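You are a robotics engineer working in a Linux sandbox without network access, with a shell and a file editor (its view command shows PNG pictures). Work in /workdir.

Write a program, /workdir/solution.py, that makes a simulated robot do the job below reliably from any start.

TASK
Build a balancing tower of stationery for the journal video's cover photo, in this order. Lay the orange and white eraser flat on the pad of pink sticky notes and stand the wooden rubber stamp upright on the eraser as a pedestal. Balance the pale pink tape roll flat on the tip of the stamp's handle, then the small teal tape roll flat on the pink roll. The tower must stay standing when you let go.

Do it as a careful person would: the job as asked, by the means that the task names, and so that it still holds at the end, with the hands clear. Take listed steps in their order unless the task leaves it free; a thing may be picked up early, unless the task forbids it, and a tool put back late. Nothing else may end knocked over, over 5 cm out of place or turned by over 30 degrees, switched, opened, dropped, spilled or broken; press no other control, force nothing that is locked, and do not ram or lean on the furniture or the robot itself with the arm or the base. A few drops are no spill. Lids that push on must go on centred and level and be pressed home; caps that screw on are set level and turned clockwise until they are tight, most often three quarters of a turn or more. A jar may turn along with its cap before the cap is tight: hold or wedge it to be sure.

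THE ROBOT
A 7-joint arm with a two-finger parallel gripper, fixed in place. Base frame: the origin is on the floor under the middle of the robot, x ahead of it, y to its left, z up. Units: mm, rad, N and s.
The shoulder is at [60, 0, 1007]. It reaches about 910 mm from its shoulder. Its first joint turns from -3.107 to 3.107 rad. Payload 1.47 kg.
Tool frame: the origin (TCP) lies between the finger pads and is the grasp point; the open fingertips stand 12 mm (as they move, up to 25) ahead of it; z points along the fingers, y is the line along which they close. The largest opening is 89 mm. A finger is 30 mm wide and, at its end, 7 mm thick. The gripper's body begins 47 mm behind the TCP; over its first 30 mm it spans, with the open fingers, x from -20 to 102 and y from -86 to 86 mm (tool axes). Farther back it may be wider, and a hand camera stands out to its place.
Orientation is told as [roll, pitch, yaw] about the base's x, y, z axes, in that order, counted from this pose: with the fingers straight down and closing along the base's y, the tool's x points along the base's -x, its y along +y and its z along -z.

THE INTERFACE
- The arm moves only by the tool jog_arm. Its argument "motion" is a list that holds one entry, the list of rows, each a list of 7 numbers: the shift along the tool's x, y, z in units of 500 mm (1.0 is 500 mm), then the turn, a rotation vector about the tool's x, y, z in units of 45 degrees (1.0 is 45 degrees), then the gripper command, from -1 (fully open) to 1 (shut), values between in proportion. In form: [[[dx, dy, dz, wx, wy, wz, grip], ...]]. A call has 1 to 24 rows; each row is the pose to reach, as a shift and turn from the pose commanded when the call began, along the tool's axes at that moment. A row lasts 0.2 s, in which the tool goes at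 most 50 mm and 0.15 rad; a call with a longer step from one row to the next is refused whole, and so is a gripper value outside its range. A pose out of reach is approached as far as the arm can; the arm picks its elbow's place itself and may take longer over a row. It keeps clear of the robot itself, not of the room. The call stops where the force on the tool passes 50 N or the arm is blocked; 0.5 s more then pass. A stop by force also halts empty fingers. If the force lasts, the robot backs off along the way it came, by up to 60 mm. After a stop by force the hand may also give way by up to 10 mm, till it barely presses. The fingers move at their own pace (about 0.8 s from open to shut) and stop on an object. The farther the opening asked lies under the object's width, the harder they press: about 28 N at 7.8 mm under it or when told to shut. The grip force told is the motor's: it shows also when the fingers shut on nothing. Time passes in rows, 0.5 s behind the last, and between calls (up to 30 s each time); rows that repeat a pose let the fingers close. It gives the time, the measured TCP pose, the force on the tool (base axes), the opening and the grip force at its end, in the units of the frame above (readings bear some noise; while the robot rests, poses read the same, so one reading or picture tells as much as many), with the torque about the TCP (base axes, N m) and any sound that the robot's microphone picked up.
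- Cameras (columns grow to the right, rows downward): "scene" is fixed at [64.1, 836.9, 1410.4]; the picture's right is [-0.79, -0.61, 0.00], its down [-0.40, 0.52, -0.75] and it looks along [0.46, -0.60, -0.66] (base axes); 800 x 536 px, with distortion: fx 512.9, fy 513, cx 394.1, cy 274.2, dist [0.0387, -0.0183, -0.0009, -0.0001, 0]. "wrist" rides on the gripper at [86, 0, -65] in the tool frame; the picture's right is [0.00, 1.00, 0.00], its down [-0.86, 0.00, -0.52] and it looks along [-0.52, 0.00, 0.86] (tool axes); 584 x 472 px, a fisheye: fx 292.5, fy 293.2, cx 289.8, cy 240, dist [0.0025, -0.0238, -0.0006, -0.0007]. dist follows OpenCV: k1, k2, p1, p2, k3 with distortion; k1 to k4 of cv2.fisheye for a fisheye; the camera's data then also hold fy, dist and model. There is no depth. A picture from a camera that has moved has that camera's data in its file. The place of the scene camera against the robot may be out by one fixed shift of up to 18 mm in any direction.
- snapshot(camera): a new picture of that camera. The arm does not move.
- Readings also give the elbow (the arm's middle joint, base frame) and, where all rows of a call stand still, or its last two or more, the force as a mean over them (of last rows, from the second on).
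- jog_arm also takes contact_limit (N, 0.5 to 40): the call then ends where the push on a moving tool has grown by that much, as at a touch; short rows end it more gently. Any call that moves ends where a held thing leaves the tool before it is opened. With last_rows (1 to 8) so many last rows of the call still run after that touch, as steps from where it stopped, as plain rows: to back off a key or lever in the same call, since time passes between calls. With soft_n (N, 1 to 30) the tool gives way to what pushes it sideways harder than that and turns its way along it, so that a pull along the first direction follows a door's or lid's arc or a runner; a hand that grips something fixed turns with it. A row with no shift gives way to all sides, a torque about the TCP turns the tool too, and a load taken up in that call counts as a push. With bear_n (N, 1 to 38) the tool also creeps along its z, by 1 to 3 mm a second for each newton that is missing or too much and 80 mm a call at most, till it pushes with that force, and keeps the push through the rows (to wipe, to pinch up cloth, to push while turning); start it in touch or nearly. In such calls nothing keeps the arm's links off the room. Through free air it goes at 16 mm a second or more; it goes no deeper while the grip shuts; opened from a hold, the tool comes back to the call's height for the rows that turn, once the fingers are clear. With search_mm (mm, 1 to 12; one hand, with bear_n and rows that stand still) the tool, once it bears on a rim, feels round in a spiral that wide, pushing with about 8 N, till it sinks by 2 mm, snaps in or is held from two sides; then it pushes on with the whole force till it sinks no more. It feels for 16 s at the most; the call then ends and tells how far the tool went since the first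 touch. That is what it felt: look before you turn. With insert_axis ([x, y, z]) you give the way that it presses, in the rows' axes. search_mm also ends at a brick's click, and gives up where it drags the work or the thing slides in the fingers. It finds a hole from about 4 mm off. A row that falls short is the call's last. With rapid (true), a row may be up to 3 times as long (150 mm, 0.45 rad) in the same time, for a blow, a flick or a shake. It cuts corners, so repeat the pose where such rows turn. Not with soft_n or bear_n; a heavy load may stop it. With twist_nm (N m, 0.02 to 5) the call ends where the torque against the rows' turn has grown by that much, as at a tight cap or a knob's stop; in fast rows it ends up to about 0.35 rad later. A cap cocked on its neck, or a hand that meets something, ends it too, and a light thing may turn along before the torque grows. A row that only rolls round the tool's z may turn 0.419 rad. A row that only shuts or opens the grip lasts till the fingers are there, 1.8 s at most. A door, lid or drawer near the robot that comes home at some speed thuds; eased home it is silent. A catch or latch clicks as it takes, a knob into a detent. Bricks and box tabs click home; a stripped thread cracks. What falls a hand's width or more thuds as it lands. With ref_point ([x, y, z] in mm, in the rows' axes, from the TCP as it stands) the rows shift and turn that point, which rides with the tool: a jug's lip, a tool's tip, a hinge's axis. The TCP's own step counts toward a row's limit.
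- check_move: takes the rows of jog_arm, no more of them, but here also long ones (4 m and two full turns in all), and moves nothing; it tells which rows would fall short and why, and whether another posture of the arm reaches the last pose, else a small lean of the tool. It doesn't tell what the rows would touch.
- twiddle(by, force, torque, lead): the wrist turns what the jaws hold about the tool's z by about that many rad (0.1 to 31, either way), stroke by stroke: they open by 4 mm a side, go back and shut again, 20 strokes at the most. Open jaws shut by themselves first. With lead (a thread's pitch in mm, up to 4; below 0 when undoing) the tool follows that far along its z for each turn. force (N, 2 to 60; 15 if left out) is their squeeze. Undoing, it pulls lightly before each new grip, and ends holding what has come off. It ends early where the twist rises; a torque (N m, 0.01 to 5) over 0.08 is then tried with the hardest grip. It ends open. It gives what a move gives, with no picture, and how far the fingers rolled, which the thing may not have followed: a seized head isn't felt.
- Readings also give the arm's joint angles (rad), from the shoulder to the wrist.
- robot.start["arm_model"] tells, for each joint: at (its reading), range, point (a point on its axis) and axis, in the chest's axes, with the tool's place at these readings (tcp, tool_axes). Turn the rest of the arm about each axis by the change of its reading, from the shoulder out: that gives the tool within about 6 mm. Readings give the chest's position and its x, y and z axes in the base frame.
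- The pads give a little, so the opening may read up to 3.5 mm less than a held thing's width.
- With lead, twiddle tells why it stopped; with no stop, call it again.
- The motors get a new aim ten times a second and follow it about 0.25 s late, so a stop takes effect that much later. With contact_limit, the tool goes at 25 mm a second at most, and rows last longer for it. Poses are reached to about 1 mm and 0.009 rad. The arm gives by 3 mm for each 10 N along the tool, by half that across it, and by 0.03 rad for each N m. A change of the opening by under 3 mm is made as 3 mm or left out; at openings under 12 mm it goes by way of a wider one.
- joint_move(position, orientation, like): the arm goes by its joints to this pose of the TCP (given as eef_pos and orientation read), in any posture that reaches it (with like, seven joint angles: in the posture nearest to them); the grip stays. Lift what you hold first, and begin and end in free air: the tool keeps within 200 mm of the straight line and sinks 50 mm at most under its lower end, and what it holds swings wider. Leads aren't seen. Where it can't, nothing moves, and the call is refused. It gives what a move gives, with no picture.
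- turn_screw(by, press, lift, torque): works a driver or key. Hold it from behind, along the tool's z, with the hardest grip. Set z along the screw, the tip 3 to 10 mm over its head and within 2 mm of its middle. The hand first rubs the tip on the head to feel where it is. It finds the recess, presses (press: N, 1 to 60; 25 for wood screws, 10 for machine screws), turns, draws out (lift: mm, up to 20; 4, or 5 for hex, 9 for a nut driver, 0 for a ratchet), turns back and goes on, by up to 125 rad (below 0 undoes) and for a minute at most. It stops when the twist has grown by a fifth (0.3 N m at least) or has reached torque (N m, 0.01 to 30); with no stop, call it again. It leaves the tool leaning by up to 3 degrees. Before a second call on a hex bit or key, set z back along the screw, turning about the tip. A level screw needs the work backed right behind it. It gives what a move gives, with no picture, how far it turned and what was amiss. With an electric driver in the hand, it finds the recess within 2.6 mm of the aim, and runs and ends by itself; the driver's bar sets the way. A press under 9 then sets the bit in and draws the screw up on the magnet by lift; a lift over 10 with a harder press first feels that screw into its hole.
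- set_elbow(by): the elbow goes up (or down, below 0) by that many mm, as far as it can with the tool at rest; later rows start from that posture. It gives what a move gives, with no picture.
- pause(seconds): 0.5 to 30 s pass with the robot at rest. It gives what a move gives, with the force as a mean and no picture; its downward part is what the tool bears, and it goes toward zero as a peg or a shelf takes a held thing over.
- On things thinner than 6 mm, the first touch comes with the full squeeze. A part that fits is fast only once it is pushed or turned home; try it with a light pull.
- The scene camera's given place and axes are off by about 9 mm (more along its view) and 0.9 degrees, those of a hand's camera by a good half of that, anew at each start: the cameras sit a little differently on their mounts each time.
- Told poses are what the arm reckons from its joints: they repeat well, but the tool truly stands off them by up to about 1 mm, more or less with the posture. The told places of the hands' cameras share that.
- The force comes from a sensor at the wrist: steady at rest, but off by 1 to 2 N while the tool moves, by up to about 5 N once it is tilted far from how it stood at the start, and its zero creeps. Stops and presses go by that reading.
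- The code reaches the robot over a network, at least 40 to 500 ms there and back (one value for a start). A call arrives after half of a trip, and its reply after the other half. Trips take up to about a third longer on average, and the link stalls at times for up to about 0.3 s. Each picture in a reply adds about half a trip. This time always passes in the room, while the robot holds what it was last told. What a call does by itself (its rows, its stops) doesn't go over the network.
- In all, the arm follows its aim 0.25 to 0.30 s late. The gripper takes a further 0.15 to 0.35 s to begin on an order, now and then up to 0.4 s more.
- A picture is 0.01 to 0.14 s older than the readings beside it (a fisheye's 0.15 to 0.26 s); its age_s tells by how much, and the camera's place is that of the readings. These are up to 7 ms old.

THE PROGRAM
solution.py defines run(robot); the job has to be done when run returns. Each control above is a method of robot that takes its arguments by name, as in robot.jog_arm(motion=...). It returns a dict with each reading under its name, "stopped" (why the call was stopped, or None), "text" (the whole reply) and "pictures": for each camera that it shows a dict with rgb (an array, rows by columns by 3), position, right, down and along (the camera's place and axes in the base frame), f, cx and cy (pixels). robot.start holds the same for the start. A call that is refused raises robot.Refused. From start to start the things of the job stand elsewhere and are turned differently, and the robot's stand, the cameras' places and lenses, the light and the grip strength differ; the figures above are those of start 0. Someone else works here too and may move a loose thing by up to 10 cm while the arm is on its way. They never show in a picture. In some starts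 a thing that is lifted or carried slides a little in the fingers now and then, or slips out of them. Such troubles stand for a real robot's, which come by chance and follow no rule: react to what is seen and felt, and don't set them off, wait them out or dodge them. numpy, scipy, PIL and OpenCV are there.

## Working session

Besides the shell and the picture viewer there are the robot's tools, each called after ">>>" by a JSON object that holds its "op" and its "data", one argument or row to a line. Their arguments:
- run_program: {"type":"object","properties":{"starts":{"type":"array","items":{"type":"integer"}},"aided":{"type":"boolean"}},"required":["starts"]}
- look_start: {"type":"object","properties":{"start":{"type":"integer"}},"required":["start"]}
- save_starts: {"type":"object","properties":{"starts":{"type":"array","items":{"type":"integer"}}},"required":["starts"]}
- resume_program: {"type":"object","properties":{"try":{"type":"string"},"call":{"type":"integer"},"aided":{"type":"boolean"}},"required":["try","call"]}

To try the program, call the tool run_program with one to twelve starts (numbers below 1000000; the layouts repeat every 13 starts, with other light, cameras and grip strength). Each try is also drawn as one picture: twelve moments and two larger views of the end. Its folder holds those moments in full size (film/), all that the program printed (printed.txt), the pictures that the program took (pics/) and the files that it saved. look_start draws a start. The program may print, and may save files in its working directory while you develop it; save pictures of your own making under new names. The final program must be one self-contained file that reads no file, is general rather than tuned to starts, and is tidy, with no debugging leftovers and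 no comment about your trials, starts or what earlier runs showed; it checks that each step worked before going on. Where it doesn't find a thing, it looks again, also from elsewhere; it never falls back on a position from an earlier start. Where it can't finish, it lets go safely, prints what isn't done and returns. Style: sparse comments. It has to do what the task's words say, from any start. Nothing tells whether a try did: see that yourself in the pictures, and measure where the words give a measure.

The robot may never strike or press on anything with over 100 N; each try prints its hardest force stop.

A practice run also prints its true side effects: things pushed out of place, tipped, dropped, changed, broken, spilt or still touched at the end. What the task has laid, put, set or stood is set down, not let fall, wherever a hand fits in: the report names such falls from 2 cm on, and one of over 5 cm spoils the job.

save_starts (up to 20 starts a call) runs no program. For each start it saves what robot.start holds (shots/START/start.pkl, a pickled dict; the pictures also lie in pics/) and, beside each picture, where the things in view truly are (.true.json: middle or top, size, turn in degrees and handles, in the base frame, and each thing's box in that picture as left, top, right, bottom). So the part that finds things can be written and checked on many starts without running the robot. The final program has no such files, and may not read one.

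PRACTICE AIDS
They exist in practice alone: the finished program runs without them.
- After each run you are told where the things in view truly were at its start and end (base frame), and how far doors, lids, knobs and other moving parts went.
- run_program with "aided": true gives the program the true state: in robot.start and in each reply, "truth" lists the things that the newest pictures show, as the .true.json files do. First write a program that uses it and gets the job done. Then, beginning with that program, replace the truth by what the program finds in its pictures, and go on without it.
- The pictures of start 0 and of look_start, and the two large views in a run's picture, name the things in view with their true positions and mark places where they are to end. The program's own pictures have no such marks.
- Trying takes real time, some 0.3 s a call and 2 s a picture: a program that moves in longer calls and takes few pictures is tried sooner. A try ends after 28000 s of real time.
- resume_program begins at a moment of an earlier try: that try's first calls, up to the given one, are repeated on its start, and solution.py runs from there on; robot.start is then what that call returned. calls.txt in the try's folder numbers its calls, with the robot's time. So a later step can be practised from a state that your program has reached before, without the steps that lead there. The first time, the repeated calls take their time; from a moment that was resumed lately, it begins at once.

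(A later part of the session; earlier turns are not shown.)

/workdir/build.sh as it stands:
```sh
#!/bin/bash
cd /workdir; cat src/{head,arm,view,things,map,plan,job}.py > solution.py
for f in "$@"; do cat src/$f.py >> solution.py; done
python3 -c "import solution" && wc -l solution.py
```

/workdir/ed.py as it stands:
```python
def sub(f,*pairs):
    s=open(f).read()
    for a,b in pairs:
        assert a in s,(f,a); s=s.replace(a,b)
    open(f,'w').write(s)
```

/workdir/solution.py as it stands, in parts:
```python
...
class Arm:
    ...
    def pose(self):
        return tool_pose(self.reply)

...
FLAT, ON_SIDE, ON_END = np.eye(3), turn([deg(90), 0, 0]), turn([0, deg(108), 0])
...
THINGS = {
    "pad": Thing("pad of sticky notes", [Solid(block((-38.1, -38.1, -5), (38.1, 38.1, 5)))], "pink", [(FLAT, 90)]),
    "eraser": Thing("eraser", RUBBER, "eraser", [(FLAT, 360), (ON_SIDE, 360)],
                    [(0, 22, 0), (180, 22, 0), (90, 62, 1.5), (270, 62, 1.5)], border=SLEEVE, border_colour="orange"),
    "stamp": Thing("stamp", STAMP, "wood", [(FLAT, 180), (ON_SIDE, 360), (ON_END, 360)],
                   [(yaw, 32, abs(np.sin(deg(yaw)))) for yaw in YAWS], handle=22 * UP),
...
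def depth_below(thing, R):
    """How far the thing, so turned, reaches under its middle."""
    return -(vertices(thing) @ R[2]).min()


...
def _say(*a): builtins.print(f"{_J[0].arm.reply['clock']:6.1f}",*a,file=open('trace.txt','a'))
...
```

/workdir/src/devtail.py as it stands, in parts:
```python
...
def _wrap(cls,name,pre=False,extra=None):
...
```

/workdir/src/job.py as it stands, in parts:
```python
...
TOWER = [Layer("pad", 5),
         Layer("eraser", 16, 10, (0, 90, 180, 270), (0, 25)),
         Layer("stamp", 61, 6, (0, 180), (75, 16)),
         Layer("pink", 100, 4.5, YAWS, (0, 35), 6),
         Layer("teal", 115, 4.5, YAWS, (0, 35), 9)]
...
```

```bash
cd /workdir && cat src/things.py src/map.py
```

```text
# ---------------------------------------------------------------- the things

class Solid:
    """A convex part of a thing."""

    def __init__(self, *clouds):
        points = np.vstack(clouds)
        hull = ConvexHull(points)
        self.points = points[hull.vertices]
        self.planes = np.unique(hull.equations.round(4), axis=0)

    def entry(self, eye, points, grow):
        """Where the rays from the eye enter it: 1 is at the points, inf is a miss."""
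        height = self.planes[:, :3] @ eye + self.planes[:, 3] - grow
        rate = (points - eye) @ self.planes[:, :3].T + 1e-9
        share = -height / rate
        enter = np.where(rate < 0, share, 0).max(axis=1)
        return np.where(enter < np.where(rate > 0, share, np.inf).min(axis=1), enter, np.inf)


def block(low, high, bevel=0.0):
    cuts = bevel * (1 - np.eye(3))
    return np.vstack([corners(low + cut, high - cut) for cut in cuts])


def spokes(count):
    return np.array([level(a) for a in np.arange(count) * 2 * np.pi / count])


def lathe(*profile):
    return np.vstack([r * spokes(36) + z * UP for z, r in profile])


def hole(radius):
    return np.array([(radius * d + 7.5 * s * UP, s * UP, -d) for d in spokes(32) for s in (1, -1)])


# A border is a colour edge on a face: rows of point, face normal and direction off the colour.
# Rests are the ways to lie, upright first, each with its period in yaw; grips are (yaw, width, cost) at the handle.
Thing = namedtuple("Thing", "name solids colour rests grips handle border border_colour",
                   defaults=((), np.zeros(3), None, None))
Sighting = namedtuple("Sighting", "pose score")
Outline = namedtuple("Outline", "points pixels normals inner free")

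TONES = np.array([[1 / 3, 1 / 3, 1 / 3], [4, -4, 0], [0, 2, -2]])  # colour counts for more than shade
FLAT, ON_SIDE, ON_END = np.eye(3), turn([deg(90), 0, 0]), turn([0, deg(108), 0])
TURNED_OVER = Pose(R=turn([np.pi, 0, 0]))
YAWS = range(0, 360, 15)
SLEEVE = np.array([((8, y, 6 * s), (0, 0, s), (1, 0, 0)) for y in range(-9, 10, 2) for s in (1, -1)]
                  + [((8, 11 * s, z), (0, s, 0), (1, 0, 0)) for z in range(-4, 5, 2) for s in (1, -1)], float)
ROLL = [Solid(lathe((-7.5, 17.7), (7.5, 17.7)))]
RUBBER = [Solid(block((-30.6, -10.7, -5.9), (30.6, 10.7, 5.9), 1.5), block((-29, -11.1, -6.1), (8, 11.1, 6.1)))]
STAMP = [Solid(block((-30.8, -15, -36.5), (30.8, 15, -21), 2.6), block((-28.5, -13, -39), (28.5, 13, -36))),
         Solid(lathe((-21, 8.5), (-5, 7.2))),
         Solid(lathe((-3, 7.4), (11, 12.7), (18, 15.4), (22, 16), (27, 15.5), (32, 12.6), (38.8, 1)))]
THINGS = {
    "pad": Thing("pad of sticky notes", [Solid(block((-38.1, -38.1, -5), (38.1, 38.1, 5)))], "pink", [(FLAT, 90)]),
    "eraser": Thing("eraser", RUBBER, "eraser", [(FLAT, 360), (ON_SIDE, 360)],
                    [(0, 22, 0), (180, 22, 0), (90, 62, 1.5), (270, 62, 1.5)], border=SLEEVE, border_colour="orange"),
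    "stamp": Thing("stamp", STAMP, "wood", [(FLAT, 180), (ON_SIDE, 360), (ON_END, 360)],
                   [(yaw, 32, abs(np.sin(deg(yaw)))) for yaw in YAWS], handle=22 * UP),
    **{colour: Thing(colour + " roll", ROLL, colour, [(FLAT, 1), (ON_SIDE, 180)], [(yaw, 35, 0) for yaw in YAWS],
                     border=hole(bore), border_colour=colour) for colour, bore in (("pink", 12.3), ("teal", 12.7))},
}


def vertices(thing):
    return np.vstack([solid.points for solid in thing.solids])


def girth(thing):
    return np.ptp(vertices(thing), axis=0).prod() ** (1 / 3)


def depth_below(thing, R):
    """How far the thing, so turned, reaches under its middle."""
    return -(vertices(thing) @ R[2]).min()


def outline(thing, pose, view, others=()):
    """Points on the thing's visible edges; the other things, as (thing, pose), may hide some."""
    eye = pose.inverse()(view.pose.p)
    ahead = unit(-eye)
    across = unit(np.cross(ahead, [0.36, 0.8, 0.48]))
    axes = np.array([across, np.cross(ahead, across), ahead])
    points, outward, owner = [], [], []
    for k, solid in enumerate(thing.solids):
        q = (solid.points - eye) @ axes.T
        rim = solid.points[cv2.convexHull((q[:, :2] / q[:, 2:]).astype(np.float32), returnPoints=False)[:, 0]]
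        edges = np.roll(rim, -1, axis=0) - rim
        normals = np.cross(edges, unit(rim - eye))
        lengths = np.linalg.norm(normals, axis=1)
        stations = np.interp(np.arange(1, lengths.sum(), 2.5), np.r_[0, lengths.cumsum()], np.arange(len(rim) + 1))
        index = np.minimum(stations.astype(int), len(rim) - 1)
        points.append(rim[index] + (stations - index)[:, None] * edges[index])
        outward.append(unit(normals[index]))
        owner += [k] * len(index)
    if thing.border is not None:
        spot, face, off = thing.border.transpose(1, 0, 2)
        rays = unit(spot - eye)
        facing = (rays * face).sum(1) < -0.25
        points.append(spot[facing])
        outward.append(unit(np.cross(rays, np.cross(face, off)))[facing])
        owner += [-1] * facing.sum()
    points, outward, owner = np.vstack(points), np.vstack(outward), np.array(owner)
    entry = np.full(len(points), np.inf)
    for k, solid in enumerate(thing.solids if len(thing.solids) > 1 else ()):
        entry = np.minimum(entry, np.where(owner == k, np.inf, solid.entry(eye, points, 0.8)))
    world = pose(points)
    seen, free = (entry > 1) & view.sees(world), np.isinf(entry)
    for other, place in others:
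        if apart(place.p, pose.p) < 130:
            back = place.inverse()
            for solid in other.solids:
                entry = solid.entry(back(view.pose.p), back(world), 0.5)
                seen &= entry > 0.98
                if other.colour == thing.colour:
                    free &= np.isinf(entry)
    pixels = view.project(world)
    along = view.project(pose(points + 0.1 * np.cross(unit(points - eye), outward))) - pixels
    normals = unit(along[:, ::-1] * [1, -1])
    return Outline(world[seen], pixels[seen], normals[seen], owner[seen] < 0, (free & (owner >= 0))[seen])


def colour_at(thing, view, line, pixels):
    """The expected colour's strength at pixels that belong, along their first axis, to the outline's points."""
    values = sample(view.colours[thing.colour], pixels)
    if line.inner.any():
        values[line.inner] = sample(view.colours[thing.border_colour], pixels[line.inner])
    return values


def contrast(thing, view, line, shifts=np.zeros((1, 2))):
    """For each shift in the picture, how well the colour ends at the outline (0 to 1)."""
    step = max(2.2 * view.scale(line.points[0]), 1.5) * line.normals[:, None]
    pixels = line.pixels[:, None] + shifts
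    drop = colour_at(thing, view, line, pixels - step) - colour_at(thing, view, line, pixels + step)
    parts = [np.maximum(drop[part].mean(axis=0), 0) for part in (line.free, line.inner) if part.sum() > 4]
    return np.prod(parts, axis=0) ** (1 / len(parts))


def enough(line):
    return (~line.inner).sum() >= 12 and line.free.sum() + line.inner.sum() >= 16


def edge_offsets(thing, view, line, reach, by_colour):
    """How far the picture's edges lie off the outline, in pixels, and how strong they are."""
    steps = np.arange(-np.ceil(reach) - 1, np.ceil(reach) + 1.1, 0.5)
    pixels = line.pixels[:, None] + steps[:, None] * line.normals[:, None]
    aside = (line.normals[:, ::-1] * [1, -1])[:, None]
    rgb = np.mean([sample(view.smooth, pixels + k * aside) for k in (-1.2, 0, 1.2)], axis=0)
    tones = rgb / (rgb.mean(axis=1, keepdims=True) + 15) @ TONES.T
    colour = colour_at(thing, view, line, pixels)
    strength = np.linalg.norm(tones[:, 4:] - tones[:, :-4], axis=2)
    strength = np.maximum(strength + by_colour * (colour[:, :-4] - colour[:, 4:]), 0)
    steps, rows = steps[2:-2], np.arange(len(strength))
    peaks = np.zeros_like(strength)
    middle = strength[:, 1:-1]
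    peaks[:, 1:-1] = middle * (middle >= strength[:, :-2]) * (middle >= strength[:, 2:])
    best = np.clip((peaks * np.exp(-(steps / reach) ** 2)).argmax(axis=1), 1, len(steps) - 2)
    before, at, after = (strength[rows, best + k] for k in (-1, 0, 1))
    fine = np.clip((after - before) / np.maximum(4 * at - 2 * before - 2 * after, 1e-6), -0.5, 0.5)
    return steps[best] + 0.5 * fine, peaks[rows, best]


LYING = (8, 8, 0.02, 0.0005, 0.0005, 0.3)
RAISED = (8, 8, 5.0, 0.0005, 0.0005, 0.3)
HELD = (5, 0.7, 4, 0.01, 0.2, 0.01)
LOOSE = (8, 8, 5.0, 0.15, 0.15, 0.3)


def fit(thing, start, views, spread=LYING, others=(), axes=np.eye(3), reaches=(5, 4, 3, 2, 1.3, 1, 1)):
    """Moves the thing's model onto the edges in the views; spread tells how freely along and about the axes."""
    pose, total, spread = start, np.zeros(6), np.array(spread, float)
    for reach in reaches:
        rows, offsets, weights, gates = [], [], [], []
        for view in views:
            line = outline(thing, pose, view, others)
            if len(line.points) < 8:
                continue
            window = max(reach * view.scale(pose.p), 1.8)
            offset, strength = edge_offsets(thing, view, line, window, 1.0 if reach > 1.5 else 0.0)
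            moved = view.project(line.points[:, None] + 0.1 * axes.T) - line.pixels[:, None]
            pull = 10 * (moved * line.normals[:, None]).sum(axis=2)
            rows.append(np.hstack([pull, np.cross((line.points - pose.p) @ axes, pull)]))
            offsets.append(offset)
            weights.append(0.6 * ramp(strength, 0.04, 0.25))
            gates.append(np.full(len(offset), 0.4 * window))
        if not rows:
            break
        rows, offsets, weights, gates = np.vstack(rows), *map(np.hstack, (offsets, weights, gates))
        step = np.zeros(6)
        for _ in range(4):
            trusted = rows.T * weights / (1 + ((offsets - rows @ step) / gates) ** 2)
            step = np.linalg.solve(trusted @ rows + np.diag(spread ** -2), trusted @ offsets - total / spread ** 2)
        total += step
        pose = Pose(pose.p + axes @ step[:3], turn(axes @ step[3:]) @ pose.R)
    return pose


def sharpness(thing, view, line):
    """The share of the outline that lies on an edge of the picture."""
    if len(line.points) < 8:
        return 0.0
    scale = view.scale(line.points.mean(axis=0))
    offset, strength = edge_offsets(thing, view, line, max(3 * scale, 4), 0.3)
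    return float(np.mean(ramp(np.abs(offset), 1.2 + 0.7 * scale, 0.4 + 0.3 * scale) * ramp(strength, 0.05, 0.15)))


def agreement(thing, pose, view, others=()):
    """How well the view shows the thing at this pose (0 to 1), or None where it cannot tell."""
    line = outline(thing, pose, view, others)
    if not enough(line):
        return None
    step = 2.2 * view.scale(pose.p) * line.normals
    inside, outside = (sample(view.rgb, line.pixels + s).max(axis=1) + 5 for s in (-step, step))
    bright = ramp(np.percentile((inside / outside)[~line.inner], 70), 0.45, 0.8)
    return float(np.sqrt(contrast(thing, view, line)[0] * sharpness(thing, view, line)) * (0.4 + 0.6 * bright))


def score(thing, pose, views, others=()):
    scores = [agreement(thing, pose, view, others) for view in views]
    scores = sorted((s for s in scores if s is not None), reverse=True)
    scores = scores[:max(len(scores) - 1, 2)]  # glare may spoil one view
    return float(np.sum(scores) / max(len(scores), min(len(views), 2), 1))


def sighting(thing, start, views, spread=LYING, others=()):
    pose = fit(thing, start, views, spread, others)
    return Sighting(pose, score(thing, pose, views, others))


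def lettered_side_up(pose, views):
    """The eraser's pose with its z coming out of the face that bears the lettering."""
    sleeve = [[(x, y, 6.1) for x in range(-25, 3)] for y in range(-7, 8)]
    votes = 0
    for view in views:
        facing = unit(view.pose.p - pose.p) @ pose.R[:, 2]
        face = (pose if facing > 0 else pose @ TURNED_OVER)(sleeve)
        red = np.log(sample(view.rgb, view.project(face))[..., 0] + 5).mean(axis=1)
        ink = min(red[:4].max(), red[-4:].max()) - red[5:10].min()
        if abs(facing) > 0.15 and ink > -0.1:
            votes += facing * (ink - 0.05)
    return pose if votes >= 0 else pose @ TURNED_OVER


def resting_turns(thing, fallen):
    rests = thing.rests if fallen else thing.rests[:1]
    return [turn(UP * deg(yaw)) @ rest for rest, period in rests for yaw in range(0, period, 12)]


def patches(thing, view, z, centre, radius):
    """Pixels around the centre at which the thing's colour forms a patch of its size, or a roll's ring."""
    step = 3.0
    grid = plane_grid(centre, radius + 60, step, z + depth_below(thing, FLAT))
    pixels = view.project(grid)
    colour = sample(view.colours[thing.border_colour or thing.colour] * view.clear, pixels) ** 2
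    narrow, wide = (cv2.GaussianBlur(colour, (0, 0), girth(thing) * k / step) for k in (0.37, 0.85))
    responses = [(narrow - wide, 0.012, 3)]
    if thing.solids is ROLL:
        r = np.linalg.norm(np.mgrid[-6:7, -6:7], axis=0) * step
        rim, middle = (r > 12.5) & (r < 18), r < 9
        responses.append((cv2.filter2D(colour, -1, rim / rim.sum() - middle / middle.sum()), 0.25, 2))
    found = []
    for response, least, count in responses:
        response *= np.linalg.norm(grid[..., :2] - centre[:2], axis=2) < radius
        response *= response == ndimage.maximum_filter(response, 9)
        found += [i for i in np.argsort(-response, axis=None)[:count] if response.flat[i] > least]
    return pixels.reshape(-1, 2)[found]


def guesses(thing, view, z, centre, radius, fallen, others):
    """Rough poses of the thing on a top at height z."""
    offsets = plane_grid((0, 0), 0.45 * girth(thing), 1.8, 0)[..., :2].reshape(-1, 2)
    found = []
    for pixel in patches(thing, view, z, centre, radius):
        tried = {}
        for R in resting_turns(thing, fallen):
            height = z + depth_below(thing, R)
            middle = view.on_plane(pixel, height)
            line = outline(thing, Pose(middle, R), view, others)
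            if enough(line):
                shifts = offsets * view.scale(middle)
                scores = contrast(thing, view, line, shifts)
                guess = Sighting(Pose(view.on_plane(pixel + shifts[scores.argmax()], height), R), scores.max())
                tried.setdefault(round(R[2, 2], 1), []).append(guess)
        found += [max(group, key=lambda g: g.score) for group in tried.values()]
    return [guess for guess in found if guess.score > 0.15]


def search(thing, views, z, centre, radius, fallen=False, others=()):
    """The poses around the centre at which the views show the thing on a top at height z, the best first."""
    starts = [guess for view in views for guess in guesses(thing, view, z, centre, radius, fallen, others)]
    found, tried = [], []
    for start, _ in sorted(starts, key=lambda g: -g.score):
        if len(tried) >= 8 or any(np.linalg.norm(start.p - t.p) < 6 and np.trace(start.R.T @ t.R) > 2.7 for t in tried):
            continue
        tried.append(start)
        near = sorted(views, key=lambda v: -v.scale(start.p) * v.sees(start.p))[:4]
        found.append(sighting(thing, start, near, LYING, others))
    return sorted(found, key=lambda s: -s.score)


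# ---------------------------------------------------------------- the desk

CELL = 2.5


def disc(radius):
    return cv2.getStructuringElement(cv2.MORPH_ELLIPSE, (2 * round(radius / CELL) + 1,) * 2)


@lru_cache(maxsize=None)
def hand_points(opening):
    clouds = []
    for k, (low, high) in enumerate(hand_boxes(opening)):
        counts = np.ceil((high - low) / (6 if k < 2 else 14)).astype(int) + 1
        points = np.stack(np.meshgrid(*map(np.linspace, low, high, counts)), axis=-1).reshape(-1, 3)
        clouds.append(points[((points == low) | (points == high)).any(axis=1)])
    return np.vstack(clouds)


class Desk:
    """The desk's top and a height map of all that stands on it, carved from where the views show bare wood."""

    def __init__(self, views, z, centre):
        self.z = z
        self.grid = plane_grid(centre, 680, CELL, z)
        seen, bare = self.votes(views, self.grid)
        wood = cv2.morphologyEx((bare > 0.5 * seen).astype(np.uint8), cv2.MORPH_OPEN, disc(15))
        labels, count = ndimage.label(wood)
        if not count:
            raise Trouble("the desk's top is not seen")
        largest = labels == np.bincount(labels[labels > 0]).argmax()
        top = cv2.fillConvexPoly(np.zeros_like(wood), cv2.convexHull(cv2.findNonZero(largest.astype(np.uint8))), 1)
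        self.inland = (CELL * (ndimage.distance_transform_edt(top) - ndimage.distance_transform_edt(1 - top)))
        self.clutter = self.carve(views, self.inland > 12, (4, 10, 17, 26, 38, 52, 68, 86, 106, 128, 155))
        seen, white = self.votes(views, self.grid + 4 * UP, "white")
        paper = cv2.morphologyEx((white > 0.7 * seen).astype(np.uint8), cv2.MORPH_CLOSE, disc(15))
        paper = cv2.dilate(cv2.erode(paper, disc(60)), disc(100)) & cv2.dilate(paper, disc(15)) > 0
        self.clutter[paper] = np.minimum(self.clutter[paper], 17)

    @staticmethod
    def votes(views, points, colour="desk"):
        seen = alike = 0
        for view in views:
            pixels = view.project(points)
            sees = (sample(view.clear, pixels) > 0.99) & (np.linalg.norm(points - view.pose.p, axis=-1) < 750)
            seen, alike = seen + sees, alike + (sees & (sample(view.colours[colour], pixels) > 0.8))
        return seen, alike

    def carve(self, views, where, levels):
        heights, where = np.zeros(where.shape, np.float32), where.copy()
        for low, high in zip(levels, levels[1:]):
            seen, bare = self.votes(views, self.grid[where] + UP * low)
            where[where] = (seen > 1) & (bare < 0.24 * seen)
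            heights[where] = high
        return cv2.morphologyEx(heights, cv2.MORPH_OPEN, np.ones((2, 2), np.uint8))

    def distance(self, p):
        return np.linalg.norm(self.grid[..., :2] - p[:2], axis=2)

    def cells(self, points):
        index = np.rint((np.asarray(points)[..., :2] - self.grid[0, 0, :2]) / CELL).astype(np.int32)
        return np.clip(index, 0, min(self.grid.shape[:2]) - 1)

    def at(self, chart, points):
        index = self.cells(points)
        return chart[index[..., 1], index[..., 0]]

    def heights_of(self, things):
        """The height map of these (thing, pose) alone."""
        heights = np.zeros(self.grid.shape[:2], np.float32)
        parts = [pose(solid.points) for thing, pose in things for solid in thing.solids]
        for points in sorted(parts, key=lambda part: part[:, 2].max()):
            cv2.fillConvexPoly(heights, cv2.convexHull(self.cells(points)), points[:, 2].max() - self.z)
        return heights

    def leave_out(self, things):
        """Takes things that are known by their own shape out of the clutter."""
        heights = self.heights_of(things)
        self.clutter[(cv2.dilate(heights, disc(8)) > 0) | (cv2.dilate(heights, disc(25)) > 30)] = 0

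    def refresh(self, views, centre, things):
        """Renews the low clutter around the centre from close views."""
        near = (self.distance(centre) < 70) & (self.inland > 12) & (self.clutter < 30)
        self.clutter[near] = self.carve(views, near, (4, 10, 17))[near]
        self.leave_out(things)

    def lift(self, heights, points):
        """How far the points have to rise to lie over the height map."""
        return float((self.at(heights, points) + self.z - points[:, 2]).max())
```

```bash
cd /workdir && cat src/plan.py src/devtail.py src/chaos.py summ.py ed.py dev.py; ls runs
```

```text
# ---------------------------------------------------------------- planning

Grasp = namedtuple("Grasp", "hold width opening")
LEANS = deg([0] + [side * lean for lean in (4, 8, 13, 19, 25, 30, 36, 43, 50, 56) for side in (1, -1)])


class Planner:
    """Chooses grasps, free spots and routes for one thing among the others, given as (thing, pose)."""

    def __init__(self, arm, desk, thing, others):
        self.arm, self.desk, self.thing = arm, desk, thing
        self.known = desk.heights_of(others)
        self.heights = np.maximum(self.known, desk.clutter)

    @cached_property
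    def zones(self):
        zones = [(self.known, 2.5, np.inf), (self.known, 7.5, 2.0), (self.known, 15, 0.5),
                 (self.desk.clutter, 0, 3.0), (self.desk.clutter, 7.5, 0.8)]
        return [(cv2.dilate(heights, disc(margin)), margin, cost) for heights, margin, cost in zones]

    def cost(self, pose, opening):
        cost = self.arm.strain(pose)
        if cost < np.inf:
            hand = hand_points(opening)
            points, body = pose(hand), np.outer(ramp(fingertip(opening) - hand[:, 2], 25, 50), UP)
            cost += sum(price for heights, margin, price in self.zones
                        if self.desk.lift(heights, points - (4 + margin) * body) > 0)
        return cost

    def release(self, poses, opening, twist):
        """The cost and the best of these tool poses for a hand that comes with this twist."""
        costs = [self.cost(pose, opening) + 0.12 * abs(self.arm.twist_of(pose) - twist) for pose in poses]
        return min(costs), poses[int(np.argmin(costs))]

    def bite(self, tool, held, width):
        """How far past the handle the fingertips can go and still clear what the thing stands on."""
        R = tool @ held
        room = depth_below(self.thing, R) + R[2] @ self.thing.handle - 3
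        return min(20, (room - np.abs(tool[2, :2]) @ [15, width / 2 + 8]) / -tool[2, 2])

    def approaches(self, pose):
        """Ways to set the fingers on the thing: cost, the thing's orientation in the tool frame, and its width."""
        widest = max(width for _, width, _ in self.thing.grips)
        for (yaw, width, cost), lean in product(self.thing.grips, LEANS):
            square = turn(UP * deg(yaw)) @ DOWN
            down = -pose.R[2] @ square
            pitch = wrap(np.arctan2(down[0], down[2]) + lean)
            if abs(down[1]) > 0.4 or (pose.tilt > deg(45) and (abs(pitch) > pose.tilt - deg(20) or width < widest)):
                continue
            cost += 3 * abs(pitch) + 3 * abs(lean) + 8 * abs(down[1])
            if pose.tilt > deg(45):
                cost += abs(abs(lean) - deg(40))
            yield cost, (square @ turn([0, pitch, 0])).T, width

    def grasp(self, pose, releases):
        """The best grasp of the thing at this pose that lets it be set down at one of releases(hold), or None."""
        options = [(cost + 0.5 * less + 0.1 * (22 - gap), held, width, less, gap)
                   for (cost, held, width), less, gap in product(self.approaches(pose), (0, 3, 7), (22, 12))]
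        least, best = np.inf, None
        for cost, held, width, less, gap in sorted(options, key=lambda option: option[0]):
            if cost > least - 0.05:
                break
            tools = (pose.R @ held.T, releases(Pose(R=held))[0].R)
            bite = min(self.bite(tool, held, width) for tool in tools) - less
            if bite < -6 or tools[1][2, 2] > -0.5:
                continue
            hold = Pose((fingertip(width) - bite) * UP - held @ self.thing.handle, held)
            pick = pose @ hold.inverse()
            cost += self.cost(pick, width + gap)
            if cost < least:
                cost += self.release(releases(hold), width + gap, self.arm.twist_of(pick))[0]
            if cost < least:
                least, best = cost, Grasp(hold, width, width + gap)
        return best

    def free_spot(self, near):
        desk = self.desk
        room, tall_room = (CELL * ndimage.distance_transform_edt(self.heights <= least) for least in (0, 40))
        radius = desk.distance(self.arm.shoulder)
        wants = [80 - room, 0.5 * (150 - tall_room), 2 * (80 - desk.inland), radius - 640, 460 - radius]
        cost = desk.distance(near) + 8 * np.maximum(wants, 0).sum(axis=0)
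        return desk.grid.reshape(-1, 3)[cost.argmin()]

    def parkings(self, spot, hold):
        """Tool poses that right the held thing on the spot.

        A flat thing settles the last bit by itself; from upside down it comes onto its side first.
        """
        pitch = np.arctan2(hold.R[0, 2], -hold.R[2, 2])
        if not self.thing.handle.any():
            pitch = np.sign(pitch) * np.interp(abs(pitch), deg([0, 22, 52, 80, 127, 180]), deg([0, 22, 22, 50, 22, 75]))
        tool = DOWN @ turn([0, pitch, 0])
        tool = Pose(UP * depth_below(self.thing, tool @ hold.R) - tool @ hold.p, tool)
        return [Pose(spot, turn(UP * deg(yaw))) @ tool for yaw in YAWS]

    def route(self, goal, hold=None):
        """A path to the goal over all that is in the way; what is held stays low and away from the desk's edge."""
        arm, desk = self.arm, self.desk
        heights = cv2.dilate(np.maximum(self.heights, 11), disc(18))
        points = hand_points(round(arm.reply["width"]))
        if hold:
            points = np.vstack([points] + [hold(vertices(self.thing) * [share, 1, 1]) for share in (1, 0.4)])
        line = arm.line(arm.aim, goal)
        index = np.arange(len(line))
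        aside = np.outer(np.sin(np.pi * index / index[-1]), np.cross(UP, goal.p - arm.aim.p))
        routes = []
        for bow in (0, 0.12, -0.12, 0.25, -0.25, 0.4, -0.4) if hold else (0,):
            poses = [arm.within_reach(pose.shifted(bow * shift)) for pose, shift in zip(line, aside)]
            z = np.array([pose.p[2] for pose in poses])
            lifts = np.array([desk.lift(heights, pose(points)) for pose in poses]) + (15 if hold else 25)
            needed = z + np.where((lifts > 0) | (bool(hold) & (index % index[-1] > 0)), lifts, 0)
            needed = (needed - 12 * np.abs(index - index[:, None])).max(axis=1)
            needed = ndimage.grey_closing(needed, 7, mode="nearest")
            brink = np.maximum(60 - desk.at(desk.inland, [pose.p for pose in poses]), 0)
            routes.append((np.mean(needed + 1.5 * brink) + 15 * abs(bow), poses, needed - z))
        _, poses, lifts = min(routes, key=lambda route: route[0])
        return [arm.aim] + [arm.within_reach(pose.shifted(UP * lift)) for pose, lift in zip(poses, lifts)] + [goal]




import pickle, builtins, time, traceback
np.set_printoptions(suppress=True, precision=1, linewidth=200)
_LOG=[]; _K={}; _J=[None]
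def _say(*a): builtins.print(f"{_J[0].arm.reply['clock']:6.1f}",*a,file=open('trace.txt','a'))
def print(*a): _say('##',*a,*([_J[0].arm.reply['joint angles']] if 'short' in a[0] else []))
def _f(p):
    if isinstance(p,Pose): return f"{p.p} y{np.degrees(heading(p.R[:,0])):.0f} t{np.degrees(p.tilt):.1f}"
    if isinstance(p,Sighting): return f"{_f(p.pose)} s{p.score:.2f}"+_err(p.pose)
    if isinstance(p,Grasp): return f"G({_f(p.hold)} w{p.width} o{p.opening})"
    if isinstance(p,View): return f"v{getattr(p,'n',0)}"
    if callable(p): return ''
    return str(p)
def _err(p):
    if p is None or not _LOG or not _LOG[-1]['truth']: return ''
    c=lambda t:np.array([*t['centre'][:2],np.mean(t.get('foot_top_z',t['centre'][2]))])
    t=min([t for t in _LOG[-1]['truth'] if 'centre' in t],key=lambda t:np.linalg.norm(c(t)-p.p))
    return f" <{t['name'][:6]} e{p.p-c(t)} t{t.get('tilt')}>"
def _wrap(cls,name,pre=False,extra=None):
    f=getattr(cls,name)
    def g(self,*a,**k):
        t=time.process_time()
        if pre: _say('>',name,*map(_f,a))
        r=f(self,*a,**k)
        if not pre or extra: _say(name,*map(_f,a),'->',_f(r),extra(self,*a) if extra else '',f'[{time.process_time()-t:.1f}s]')
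        return r
    setattr(cls,name,g)
def _unm(j,key,view):
    th,o=THINGS[key],j.others(key); s=fit(th,j.where[key],[view],LYING,o); l=outline(th,s,view,o)
    return f"d{s.p-j.where[key].p} n{len(l.points)} sh{sharpness(th,view,l):.2f} ag{agreement(th,s,view,o) or 0:.2f}"+_err(j.where[key])
def _sl(j,view):
    th=THINGS[j.held]; s=view.tool.inverse()@fit(th,view.tool@j.hold,[view],HELD,axes=view.tool.R)
    return f"hold {_f(j.hold)} now {s.p-j.hold.p} {'SLID' if np.linalg.norm(j.hold.p-j.grasp.hold.p)>1.8 else ''} sh{sharpness(th,view,outline(th,view.tool@s,view)):.2f} w{j.arm.reply['width']}"+_err(j.where[j.held])
def _ins(j):
    k=TOWER[j.built].key; th,o=THINGS[k],j.others(k); p=j.where[k]; q=fit(th,p,j.views,LOOSE,o); r=fit(th,p,j.views,RAISED,o)
    return f"{k} s{score(th,p,j.views,o):.2f} off{p.p-j.where[TOWER[max(j.built-1,0)].key].p} raised{r.p-p.p} loose t{np.degrees(q.tilt):.1f} s{score(th,q,j.views,o):.2f}"+_err(p)
for n in 'pick stack put_aside move_aside make_room sweep unwind'.split(): _wrap(Job,n,True)
_wrap(Job,'recognise'); _wrap(Job,'unmoved',extra=_unm); _wrap(Job,'follow_slide',extra=_sl); _wrap(Job,'inspect',extra=_ins)
_wrap(Arm,'feel',extra=lambda a,*k:f'err{a.pose([0,0,20])-a.aim([0,0,20])}'); _wrap(Job,'lower',extra=lambda j,g,*a:f"at {j.arm.pose(j.hold.p)-g(j.hold.p)} F{j.arm.reply['force']} q{j.arm.reply['joint angles']}")
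_wrap(Job,'survey',extra=lambda j:f"z{j.desk.z:.1f} "+' '.join(f'{k}{p.p[:2]}' for k,p in j.where.items())); _wrap(Planner,'grasp')
_init=Job.__init__
def _i(self,r): _J[0]=self; _init(self,r)
Job.__init__=_i
class _R:
    def __init__(s,r): s.r=r
    def __getattr__(s,n): return getattr(s.r,n)
    def snapshot(s,camera):
        r=s.r.snapshot(camera=camera); j=_J[0]
        _LOG.append(dict(cam=camera,pic=dict(r['pictures'][camera]),truth=r.get('truth'),tag=traceback.extract_stack()[-4 if camera=='wrist' else -3].name,held=j.held,
            where={k:(p.p,p.R) for k,p in j.where.items()},mount=j.mount and (j.mount.p,j.mount.R),z=j.desk and j.desk.z,
            state={k:v for k,v in j.arm.reply.items() if k not in('pictures','truth')}))
        return r
_snap=Job.snap
def _s(self): v=_snap(self); v.n=len(_LOG)-1; return v
Job.snap=_s
_run=run
def run(robot):
    try: _run(_R(robot)); _say('end')
    except Exception: _say(traceback.format_exc()); builtins.print('CRASH',traceback.format_exc()[-500:])
    finally:
        for l in _LOG: l['pic']['rgb']=cv2.imencode('.png',l['pic']['rgb'])[1]
        pickle.dump(_LOG,open('log.pkl','wb'))

# practice only: stages fallen things so that the recovery can be tried
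_stack=Job.stack; _done=set()
def _chaos(j):
    k=j.held; a=j.arm; rng=np.random.default_rng(int(abs(j.robot.start['pictures']['wrist']['f'])*1000)+len(_done))
    mode=_MODES.get(k); mode=mode and mode[rng.integers(len(mode))]
    if k in _done or not mode or mode=='-': _done.add(k); return _stack(j)
    _done.add(k); _say('## CHAOS',k,mode)
    if mode in 'sf':
        pl=j.planner(k); spot=pl.free_spot(j.over_desk(750,radius=590))
        g=a.upright(spot+UP*(100 if k=='stamp' else 80),0 if k=='stamp' else deg(110)); j.travel(g)
        R=g.R@(turn([deg(50)*rng.choice([-1,1]),0,0]) if k=='stamp' else turn([0,-deg(72),0]))
        a.go(Pose(g.p,R),100); a.feel(a.aim.shifted(-UP*(30 if k=='stamp' else 80 if mode=='s' else 25)),15,2)
    else:
        g=j.best_placing(); off={'e':rng.uniform(30,45),'n':rng.uniform(12,30)}[mode]
        j.travel(g.shifted(UP*28+off*level(rng.uniform(0,6.28))))
    j.where[k]=a.pose@j.hold; a.held_width=None; a.fingers(j.grasp.width+(24 if mode in 'sf' else 8),4)
    if mode in 'sf': a.go(a.aim.shifted(-40*a.aim.R[:,2]+20*UP),60)
    raise Trouble('staged drop')
Job.stack=_chaos
_grips=list(THINGS['eraser'].grips); _adv=Job.advance
def _a(j):
    THINGS['eraser'].grips[:]=_grips[2:] if 'eraser' not in _done and _MODES['eraser'][0] in 'sf' else _grips
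    return _adv(j)
Job.advance=_a
import sys,re,glob
for d in sorted(sum([glob.glob(f'runs/{a}*') for a in sys.argv[1:]],[])):
    T=open(d+'/trace.txt').read().splitlines(); n=0; print("==",d,T[-2][:70])
    for l in T:
        show='##' in l and 'stands' not in l and 'staged' not in l and 'open first' not in l or '> mo' in l or '> make' in l or 'False' in l or 'Error' in l or 'SLID' in l or 'Not done' in l
        m=re.search(r'recognise.* s(\d\.\d+)',l); show|=bool(m and not .38<float(m[1])<.5 and float(m[1])<(.72 if 'stamp' in l else .85))
        m=re.search(r'unmoved.* sh(\d\.\d+)',l); show|=bool(m and float(m[1])<.55)
        m=re.search(r'inspect -> None \w+ s(\d\.\d+)',l); show|=bool(m and float(m[1])<.67)
        m=re.search(r'<.* e\[(.*?)\] t(\d+)',l); show|=bool(m and (max(abs(float(x)) for x in m[1].split())>2.3 or 2<int(m[2]) and 'unmoved' not in l))
        m=re.search(r'lower.* at \[(.*?)\]',l); show|=bool(m and abs(float(m[1].split()[2]))>2.3)
        if show or (('> sweep' in l or '> unwind' in l) and float(l.split()[0])>1):
            n+=1
            if n<22: print(re.sub(r' +',' ',re.sub(r'\[\d+\.\ds\]| q\[.*?\]','',l))[:190])
def sub(f,*pairs):
    s=open(f).read()
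    for a,b in pairs:
        assert a in s,(f,a); s=s.replace(a,b)
    open(f,'w').write(s)
import pickle,glob,time,sys,os
for f in 'head arm view things map plan job'.split():
    if os.path.exists(f'/workdir/src/{f}.py'): exec(compile(open(f'/workdir/src/{f}.py').read(),f'src/{f}.py','exec'))
np.set_printoptions(suppress=True,precision=2,linewidth=170)
from sheet import sheet,lab
RUNS=sorted(glob.glob('runs/00[34]_*'),key=lambda d:int(d.split('start')[1]))
def load(d):
    L=pickle.load(open(d+'/log.pkl','rb'))
    for l in L:
        if l['pic']['rgb'].ndim<3: l['pic']['rgb']=cv2.imdecode(l['pic']['rgb'],1)
    return L
def mk(l,mount=None): return View(l['pic'],tool_pose(l['state']),l['state']['width'],mount or (l.get('mount') and Pose(*l['mount']))) if l['cam']=='wrist' else View(l['pic'])
def draw(v,items,t='',c=None,half=65,k=2.3,others=()):
    c=v.project(items[0][1].p) if c is None else c
    M=np.array([[k,0,k*(half-c[0])],[0,k,k*(half-c[1])]]); n=int(2*half*k)
    im=cv2.warpAffine(np.clip(255*(v.rgb/255)**.7,0,255).astype(np.uint8),M,(n,n),flags=cv2.INTER_CUBIC)
    for th,p in items:
        for q in outline(th,p,v,[o for o in [*items,*others] if o[0] is not th]).pixels: cv2.circle(im,tuple(np.round(M@[*q,1]).astype(int)),0,(0,255,0),-1)
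    return lab(im,t)
def tp(t): return Pose([*t['centre'][:2],np.mean(t['foot_top_z'])],turn(UP*deg(t['yaw'])))
002_start1
003_start0
003_start7
004_start10
004_start11
004_start12
004_start14
004_start15
004_start2
004_start3
004_start4
004_start5
004_start6
004_start8
004_start9
005_start2
005_start7
006_start2
007_start26
007_start27
007_start29
007_start30
007_start31
007_start33
008_start34
008_start36
009_start35
009_start37
009_start38
010_start32
010_start38
```

```bash
cd /workdir && python3 - <<'E'
from ed import sub
sub('src/devtail.py',("_wrap(Arm,'feel',extra=lambda a,*k:f'err{a.pose([0,0,20])-a.aim([0,0,20])}'); ",""))
E
./build.sh; python3 -m pyflakes solution.py 2>&1 | head; awk 'length>120' solution.py
```

```text
1380 solution.py
python3.13: No module named pyflakes
            seats = {layer.height - depth_below(THINGS[layer.key], FLAT) for layer in TOWER if layer.key in ("eraser", key)}
```

>>> {"op": "run_program", "data": {
  "starts": [104,105,106,107]
}}

```text
start 104: the program ran to its end; ended at 227 s after 129 calls; force stops 0; side effects: none; picture: runs/011_start104/film.png
truly, at the start (base frame, mm): eraser middle [660.0, 369.0, 756.0], turned -94.0 degrees; sticky notes middle [544.0, 489.0, 755.0], turned 131.0 degrees; rubber stamp middle [749.0, 237.0, 789.0], turned -150.0 degrees; washi tape roll middle [742.0, 38.0, 757.0], turned 79.0 degrees; washi tape roll middle [364.0, 650.0, 757.0], turned 79.0 degrees; washi tape roll middle [445.0, 573.0, 757.0], turned -45.0 degrees
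truly, at the end (base frame, mm): eraser middle [544.0, 490.0, 766.0], turned -138.0 degrees; sticky notes middle [544.0, 489.0, 755.0], turned 131.0 degrees; rubber stamp middle [544.0, 490.0, 811.0], turned -138.0 degrees; washi tape roll middle [544.0, 490.0, 850.0], turned 119.0 degrees; washi tape roll middle [544.0, 490.0, 865.0], turned 60.0 degrees; magenta gel pen cap middle [675.0, 680.0, 885.0], turned 112.0 degrees; black fineliner cap middle [699.0, 671.0, 879.0], turned 109.0 degrees; washi tape roll middle [445.0, 573.0, 757.0], turned -45.0 degrees; purple pen cap middle [681.0, 523.0, 755.0], turned 77.0 degrees; pink highlighter cap middle [665.0, 714.0, 866.0], turned 122.0 degrees; blue fineliner cap middle [724.0, 680.0, 879.0], turned 127.0 degrees; purple-ink brush pen middle [591.0, 651.0, 761.0], turned 44.0 degrees; magenta gel pen middle [681.0, 687.0, 827.0], turned 112.0 degrees; black fineliner middle [700.0, 680.0, 824.0], turned 109.0 degrees; grey fineliner cap middle [676.0, 744.0, 879.0], turned -145.0 degrees; pencil middle [749.0, 467.0, 754.0], turned 33.0 degrees
truly, parts that move: thermal printer design dial turns from -45 (shut) to 45 (open) degrees: -0 at the start, -0 to -0 on the way, -0 at the end; print key slides from 0 (shut) to 2 (open) mm: -0 at the start, -0 to -0 on the way, -0 at the end; thermal printer power switch slides from 0 (shut) to 10 (open) mm: 0 at the start, 0 to 0 on the way, 0 at the end; october page turns from 0 (shut) to 178 (open) degrees: -0 at the start, -0 to -0 on the way, -0 at the end; blank page turns from 0 (shut) to 178 (open) degrees: -0 at the start, -0 to -0 on the way, -0 at the end; tracker page fold turns from 0 (shut) to 60 (open) degrees: 0 at the start, 0 to 0 on the way, 0 at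 the end; tracker page turns from 0 (shut) to 124 (open) degrees: -0.3 at the start, -0.3 to -0.3 on the way, -0.3 at the end; tracker page fold turns from 0 (shut) to 60 (open) degrees: -0.6 at the start, -0.6 to -0.6 on the way, -0.6 at the end
The tower stands.

start 105: the program ran to its end; ended at 236 s after 129 calls; force stops 0; side effects: none; picture: runs/011_start105/film.png
truly, at the start (base frame, mm): eraser middle [602.0, 240.0, 756.0], turned -77.0 degrees; sticky notes middle [403.0, 398.0, 755.0], turned -65.0 degrees; rubber stamp middle [649.0, 94.0, 789.0], turned -61.0 degrees; washi tape roll middle [759.0, 135.0, 757.0], turned -177.0 degrees; washi tape roll middle [318.0, 477.0, 757.0], turned -128.0 degrees
truly, at the end (base frame, mm): eraser middle [403.0, 399.0, 766.0], turned -65.0 degrees; sticky notes middle [403.0, 398.0, 755.0], turned -65.0 degrees; rubber stamp middle [404.0, 399.0, 811.0], turned -65.0 degrees; washi tape roll middle [404.0, 399.0, 850.0], turned -137.0 degrees; washi tape roll middle [404.0, 400.0, 865.0], turned -148.0 degrees; washi tape roll middle [532.0, 487.0, 757.0], turned -45.0 degrees; purple pen cap middle [681.0, 523.0, 755.0], turned 77.0 degrees; purple-ink brush pen middle [591.0, 651.0, 761.0], turned 44.0 degrees; magenta gel pen cap middle [675.0, 680.0, 885.0], turned 112.0 degrees; striped planet sticker middle [418.0, 742.0, 766.0], turned -45.0 degrees; black fineliner cap middle [699.0, 671.0, 879.0], turned 109.0 degrees; pencil middle [749.0, 467.0, 754.0], turned 33.0 degrees; pink highlighter cap middle [665.0, 714.0, 866.0], turned 122.0 degrees; october page middle [548.0, 732.0, 757.0], turned to -0.0 degrees (shut 0.0, open 178.0); blank page middle [548.0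, 732.0, 756.0], turned to -0.0 degrees (shut 0.0, open 178.0); bullet journal middle [548.0, 732.0, 753.0], turned -45.0 degrees
truly, parts that move: october page turns from 0 (shut) to 178 (open) degrees: -0 at the start, -0 to -0 on the way, -0 at the end; thermal printer design dial turns from -45 (shut) to 45 (open) degrees: -0 at the start, -0 to -0 on the way, -0 at the end; print key slides from 0 (shut) to 2 (open) mm: -0 at the start, -0 to -0 on the way, -0 at the end; thermal printer power switch slides from 0 (shut) to 10 (open) mm: 0 at the start, 0 to 0 on the way, 0 at the end; blank page turns from 0 (shut) to 178 (open) degrees: -0 at the start, -0 to -0 on the way, -0 at the end; tracker page fold turns from 0 (shut) to 60 (open) degrees: 0 at the start, 0 to 0 on the way, 0 at the end; tracker page turns from 0 (shut) to 124 (open) degrees: -0.3 at the start, -0.3 to -0.3 on the way, -0.3 at the end; tracker page fold turns from 0 (shut) to 60 (open) degrees: -0.6 at the start, -0.6 to -0.6 on the way, -0.6 at the end
The tower stands.

start 106: the program ran to its end; ended at 249 s after 144 calls; force stops 0; side effects: none; picture: runs/011_start106/film.png
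truly, at the start (base frame, mm): eraser middle [611.0, 287.0, 756.0], turned -78.0 degrees; sticky notes middle [441.0, 506.0, 755.0], turned 61.0 degrees; rubber stamp middle [476.0, 339.0, 789.0], turned -54.0 degrees; washi tape roll middle [544.0, 241.0, 757.0], turned -56.0 degrees; washi tape roll middle [263.0, 451.0, 757.0], turned 163.0 degrees
truly, at the end (base frame, mm): eraser middle [441.0, 508.0, 766.0], turned -119.0 degrees; sticky notes middle [441.0, 506.0, 755.0], turned 61.0 degrees; rubber stamp middle [441.0, 508.0, 811.0], turned -119.0 degrees; washi tape roll middle [441.0, 508.0, 850.0], turned -35.0 degrees; washi tape roll middle [442.0, 508.0, 865.0], turned 157.0 degrees; magenta gel pen cap middle [604.0, 680.0, 885.0], turned 112.0 degrees; black fineliner cap middle [629.0, 671.0, 879.0], turned 109.0 degrees; pink highlighter cap middle [594.0, 714.0, 866.0], turned 122.0 degrees; purple-ink brush pen middle [521.0, 651.0, 761.0], turned 44.0 degrees; washi tape roll middle [325.0, 622.0, 757.0], turned -45.0 degrees; blue fineliner cap middle [653.0, 680.0, 879.0], turned 127.0 degrees; purple pen cap middle [610.0, 523.0, 755.0], turned 77.0 degrees; magenta gel pen middle [611.0, 687.0, 827.0], turned 112.0 degrees; grey fineliner cap middle [606.0, 744.0, 879.0], turned -145.0 degrees; black fineliner middle [629.0, 680.0, 824.0], turned 109.0 degrees; pink highlighter middle [603.0, 713.0, 818.0], turned 122.0 degrees
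truly, parts that move: thermal printer design dial turns from -45 (shut) to 45 (open) degrees: -0 at the start, -0 to -0 on the way, -0 at the end; print key slides from 0 (shut) to 2 (open) mm: -0 at the start, -0 to -0 on the way, -0 at the end; thermal printer power switch slides from 0 (shut) to 10 (open) mm: 0 at the start, 0 to 0 on the way, 0 at the end; thermal printer lid turns from 0 (shut) to 105 (open) degrees: -0 at the start, -0 to -0 on the way, -0 at the end; october page turns from 0 (shut) to 178 (open) degrees: -0 at the start, -0 to -0 on the way, -0 at the end; blank page turns from 0 (shut) to 178 (open) degrees: -0 at the start, -0 to -0 on the way, -0 at the end; tracker page turns from 0 (shut) to 124 (open) degrees: -0.3 at the start, -0.3 to -0.3 on the way, -0.3 at the end; tracker page fold turns from 0 (shut) to 60 (open) degrees: 0 at the start, 0 to 0 on the way, 0 at the end
Beginning the step anew: the held thing slipped out of the fingers.
The tower stands.

start 107: the program ran to its end; ended at 260 s after 143 calls; force stops 0; side effects: none; picture: runs/011_start107/film.png
truly, at the start (base frame, mm): eraser middle [537.0, 420.0, 756.0], turned 1.0 degrees; sticky notes middle [421.0, 489.0, 755.0], turned -154.0 degrees; rubber stamp middle [592.0, 458.0, 789.0], turned -52.0 degrees; washi tape roll middle [769.0, 182.0, 757.0], turned 172.0 degrees; washi tape roll middle [529.0, 509.0, 757.0], turned 67.0 degrees
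truly, at the end (base frame, mm): eraser middle [420.0, 490.0, 766.0], turned -63.0 degrees; sticky notes middle [421.0, 489.0, 755.0], turned -154.0 degrees; rubber stamp middle [420.0, 490.0, 811.0], turned -63.0 degrees; washi tape roll middle [421.0, 490.0, 850.0], turned -141.0 degrees; washi tape roll middle [420.0, 489.0, 865.0], turned 77.0 degrees; washi tape roll middle [389.0, 629.0, 757.0], turned -45.0 degrees; striped planet sticker middle [454.0, 707.0, 766.0], turned -45.0 degrees; coral sunburst sticker middle [434.0, 724.0, 766.0], turned -45.0 degrees; slim teal star sticker middle [457.0, 730.0, 766.0], turned -45.0 degrees; purple-ink brush pen middle [627.0, 616.0, 761.0], turned 44.0 degrees; magenta gel pen cap middle [710.0, 645.0, 885.0], turned 112.0 degrees; october page middle [584.0, 696.0, 757.0], turned to -0.0 degrees (shut 0.0, open 178.0); pink highlighter cap middle [700.0, 679.0, 866.0], turned 122.0 degrees; bullet journal middle [583.0, 697.0, 753.0], turned -45.0 degrees; black fineliner cap middle [735.0, 635.0, 879.0], turned 109.0 degrees; tracker page middle [530.0, 750.0, 761.0], turned to -0.3 degrees (shut 0.0, open 124.0)
truly, parts that move: october page turns from 0 (shut) to 178 (open) degrees: -0 at the start, -0 to -0 on the way, -0 at the end; blank page turns from 0 (shut) to 178 (open) degrees: -0 at the start, -0 to -0 on the way, -0 at the end; thermal printer design dial turns from -45 (shut) to 45 (open) degrees: -0 at the start, -0 to -0 on the way, -0 at the end; print key slides from 0 (shut) to 2 (open) mm: -0 at the start, -0 to -0 on the way, -0 at the end; thermal printer power switch slides from 0 (shut) to 10 (open) mm: 0 at the start, 0 to 0 on the way, 0 at the end; tracker page turns from 0 (shut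) to 124 (open) degrees: -0.3 at the start, -0.3 to -0.3 on the way, -0.3 at the end; tracker page fold turns from 0 (shut) to 60 (open) degrees: 0 at the start, 0 to 0 on the way, 0 at the end; tracker page fold turns from 0 (shut) to 60 (open) degrees: -0.6 at the start, -0.6 to -0.6 on the way, -0.6 at the end
Beginning the step anew: the pink roll is no longer where it was.
The tower stands.
```

View /workdir/runs/011_start106/film.png

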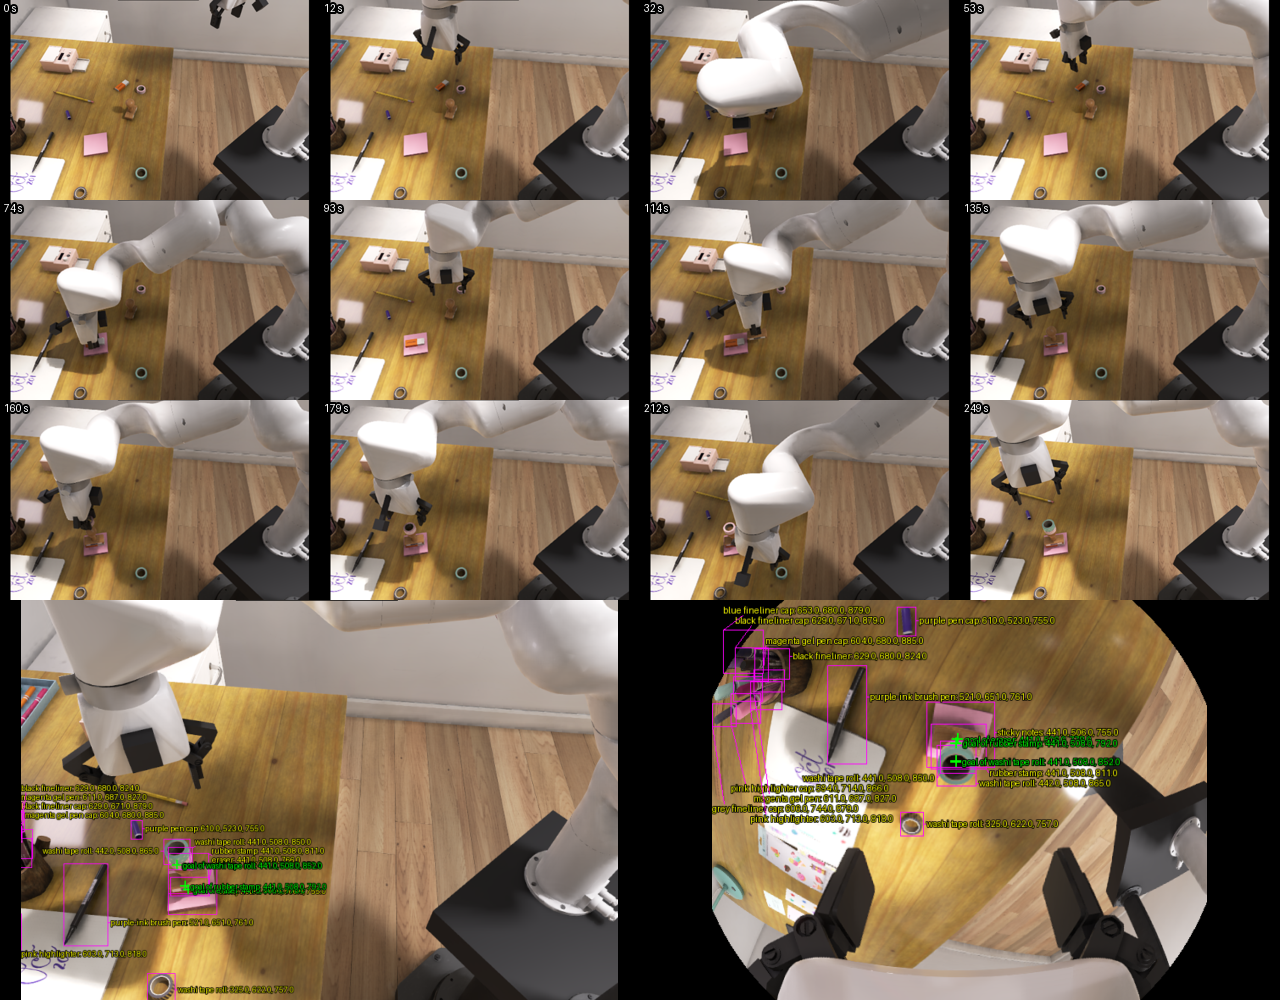

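```bash
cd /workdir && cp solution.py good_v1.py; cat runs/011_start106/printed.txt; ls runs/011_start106
```

```text
Beginning the step anew: the held thing slipped out of the fingers.
The tower stands.
calls.txt
film
film.png
pics
printed.txt
solution.py
```

```bash
cd /workdir && python3 - <<'E'
from ed import sub
sub('src/chaos.py',("    _done.add(k); _say('## CHAOS',k,mode)","    _say('## CHAOS',k,mode)"),("    j.where[k]=a.pose@j.hold; a.held_width=None;","    _done.add(k); j.where[k]=a.pose@j.hold; a.held_width=None;"))
sub('src/job.py',("""            seats = {layer.height - depth_below(THINGS[layer.key], FLAT) for layer in TOWER if layer.key in ("eraser", key)}
            for seat in seats:
""","""            layers = [layer for layer in TOWER if layer.key in ("eraser", key)]
            for seat in {layer.height - depth_below(THINGS[layer.key], FLAT) for layer in layers}:
"""))
E
./build.sh devtail chaos; echo "_MODES=dict(eraser='sf',stamp='-',pink='-',teal='-')" >> solution.py
```

```text
1468 solution.py
```

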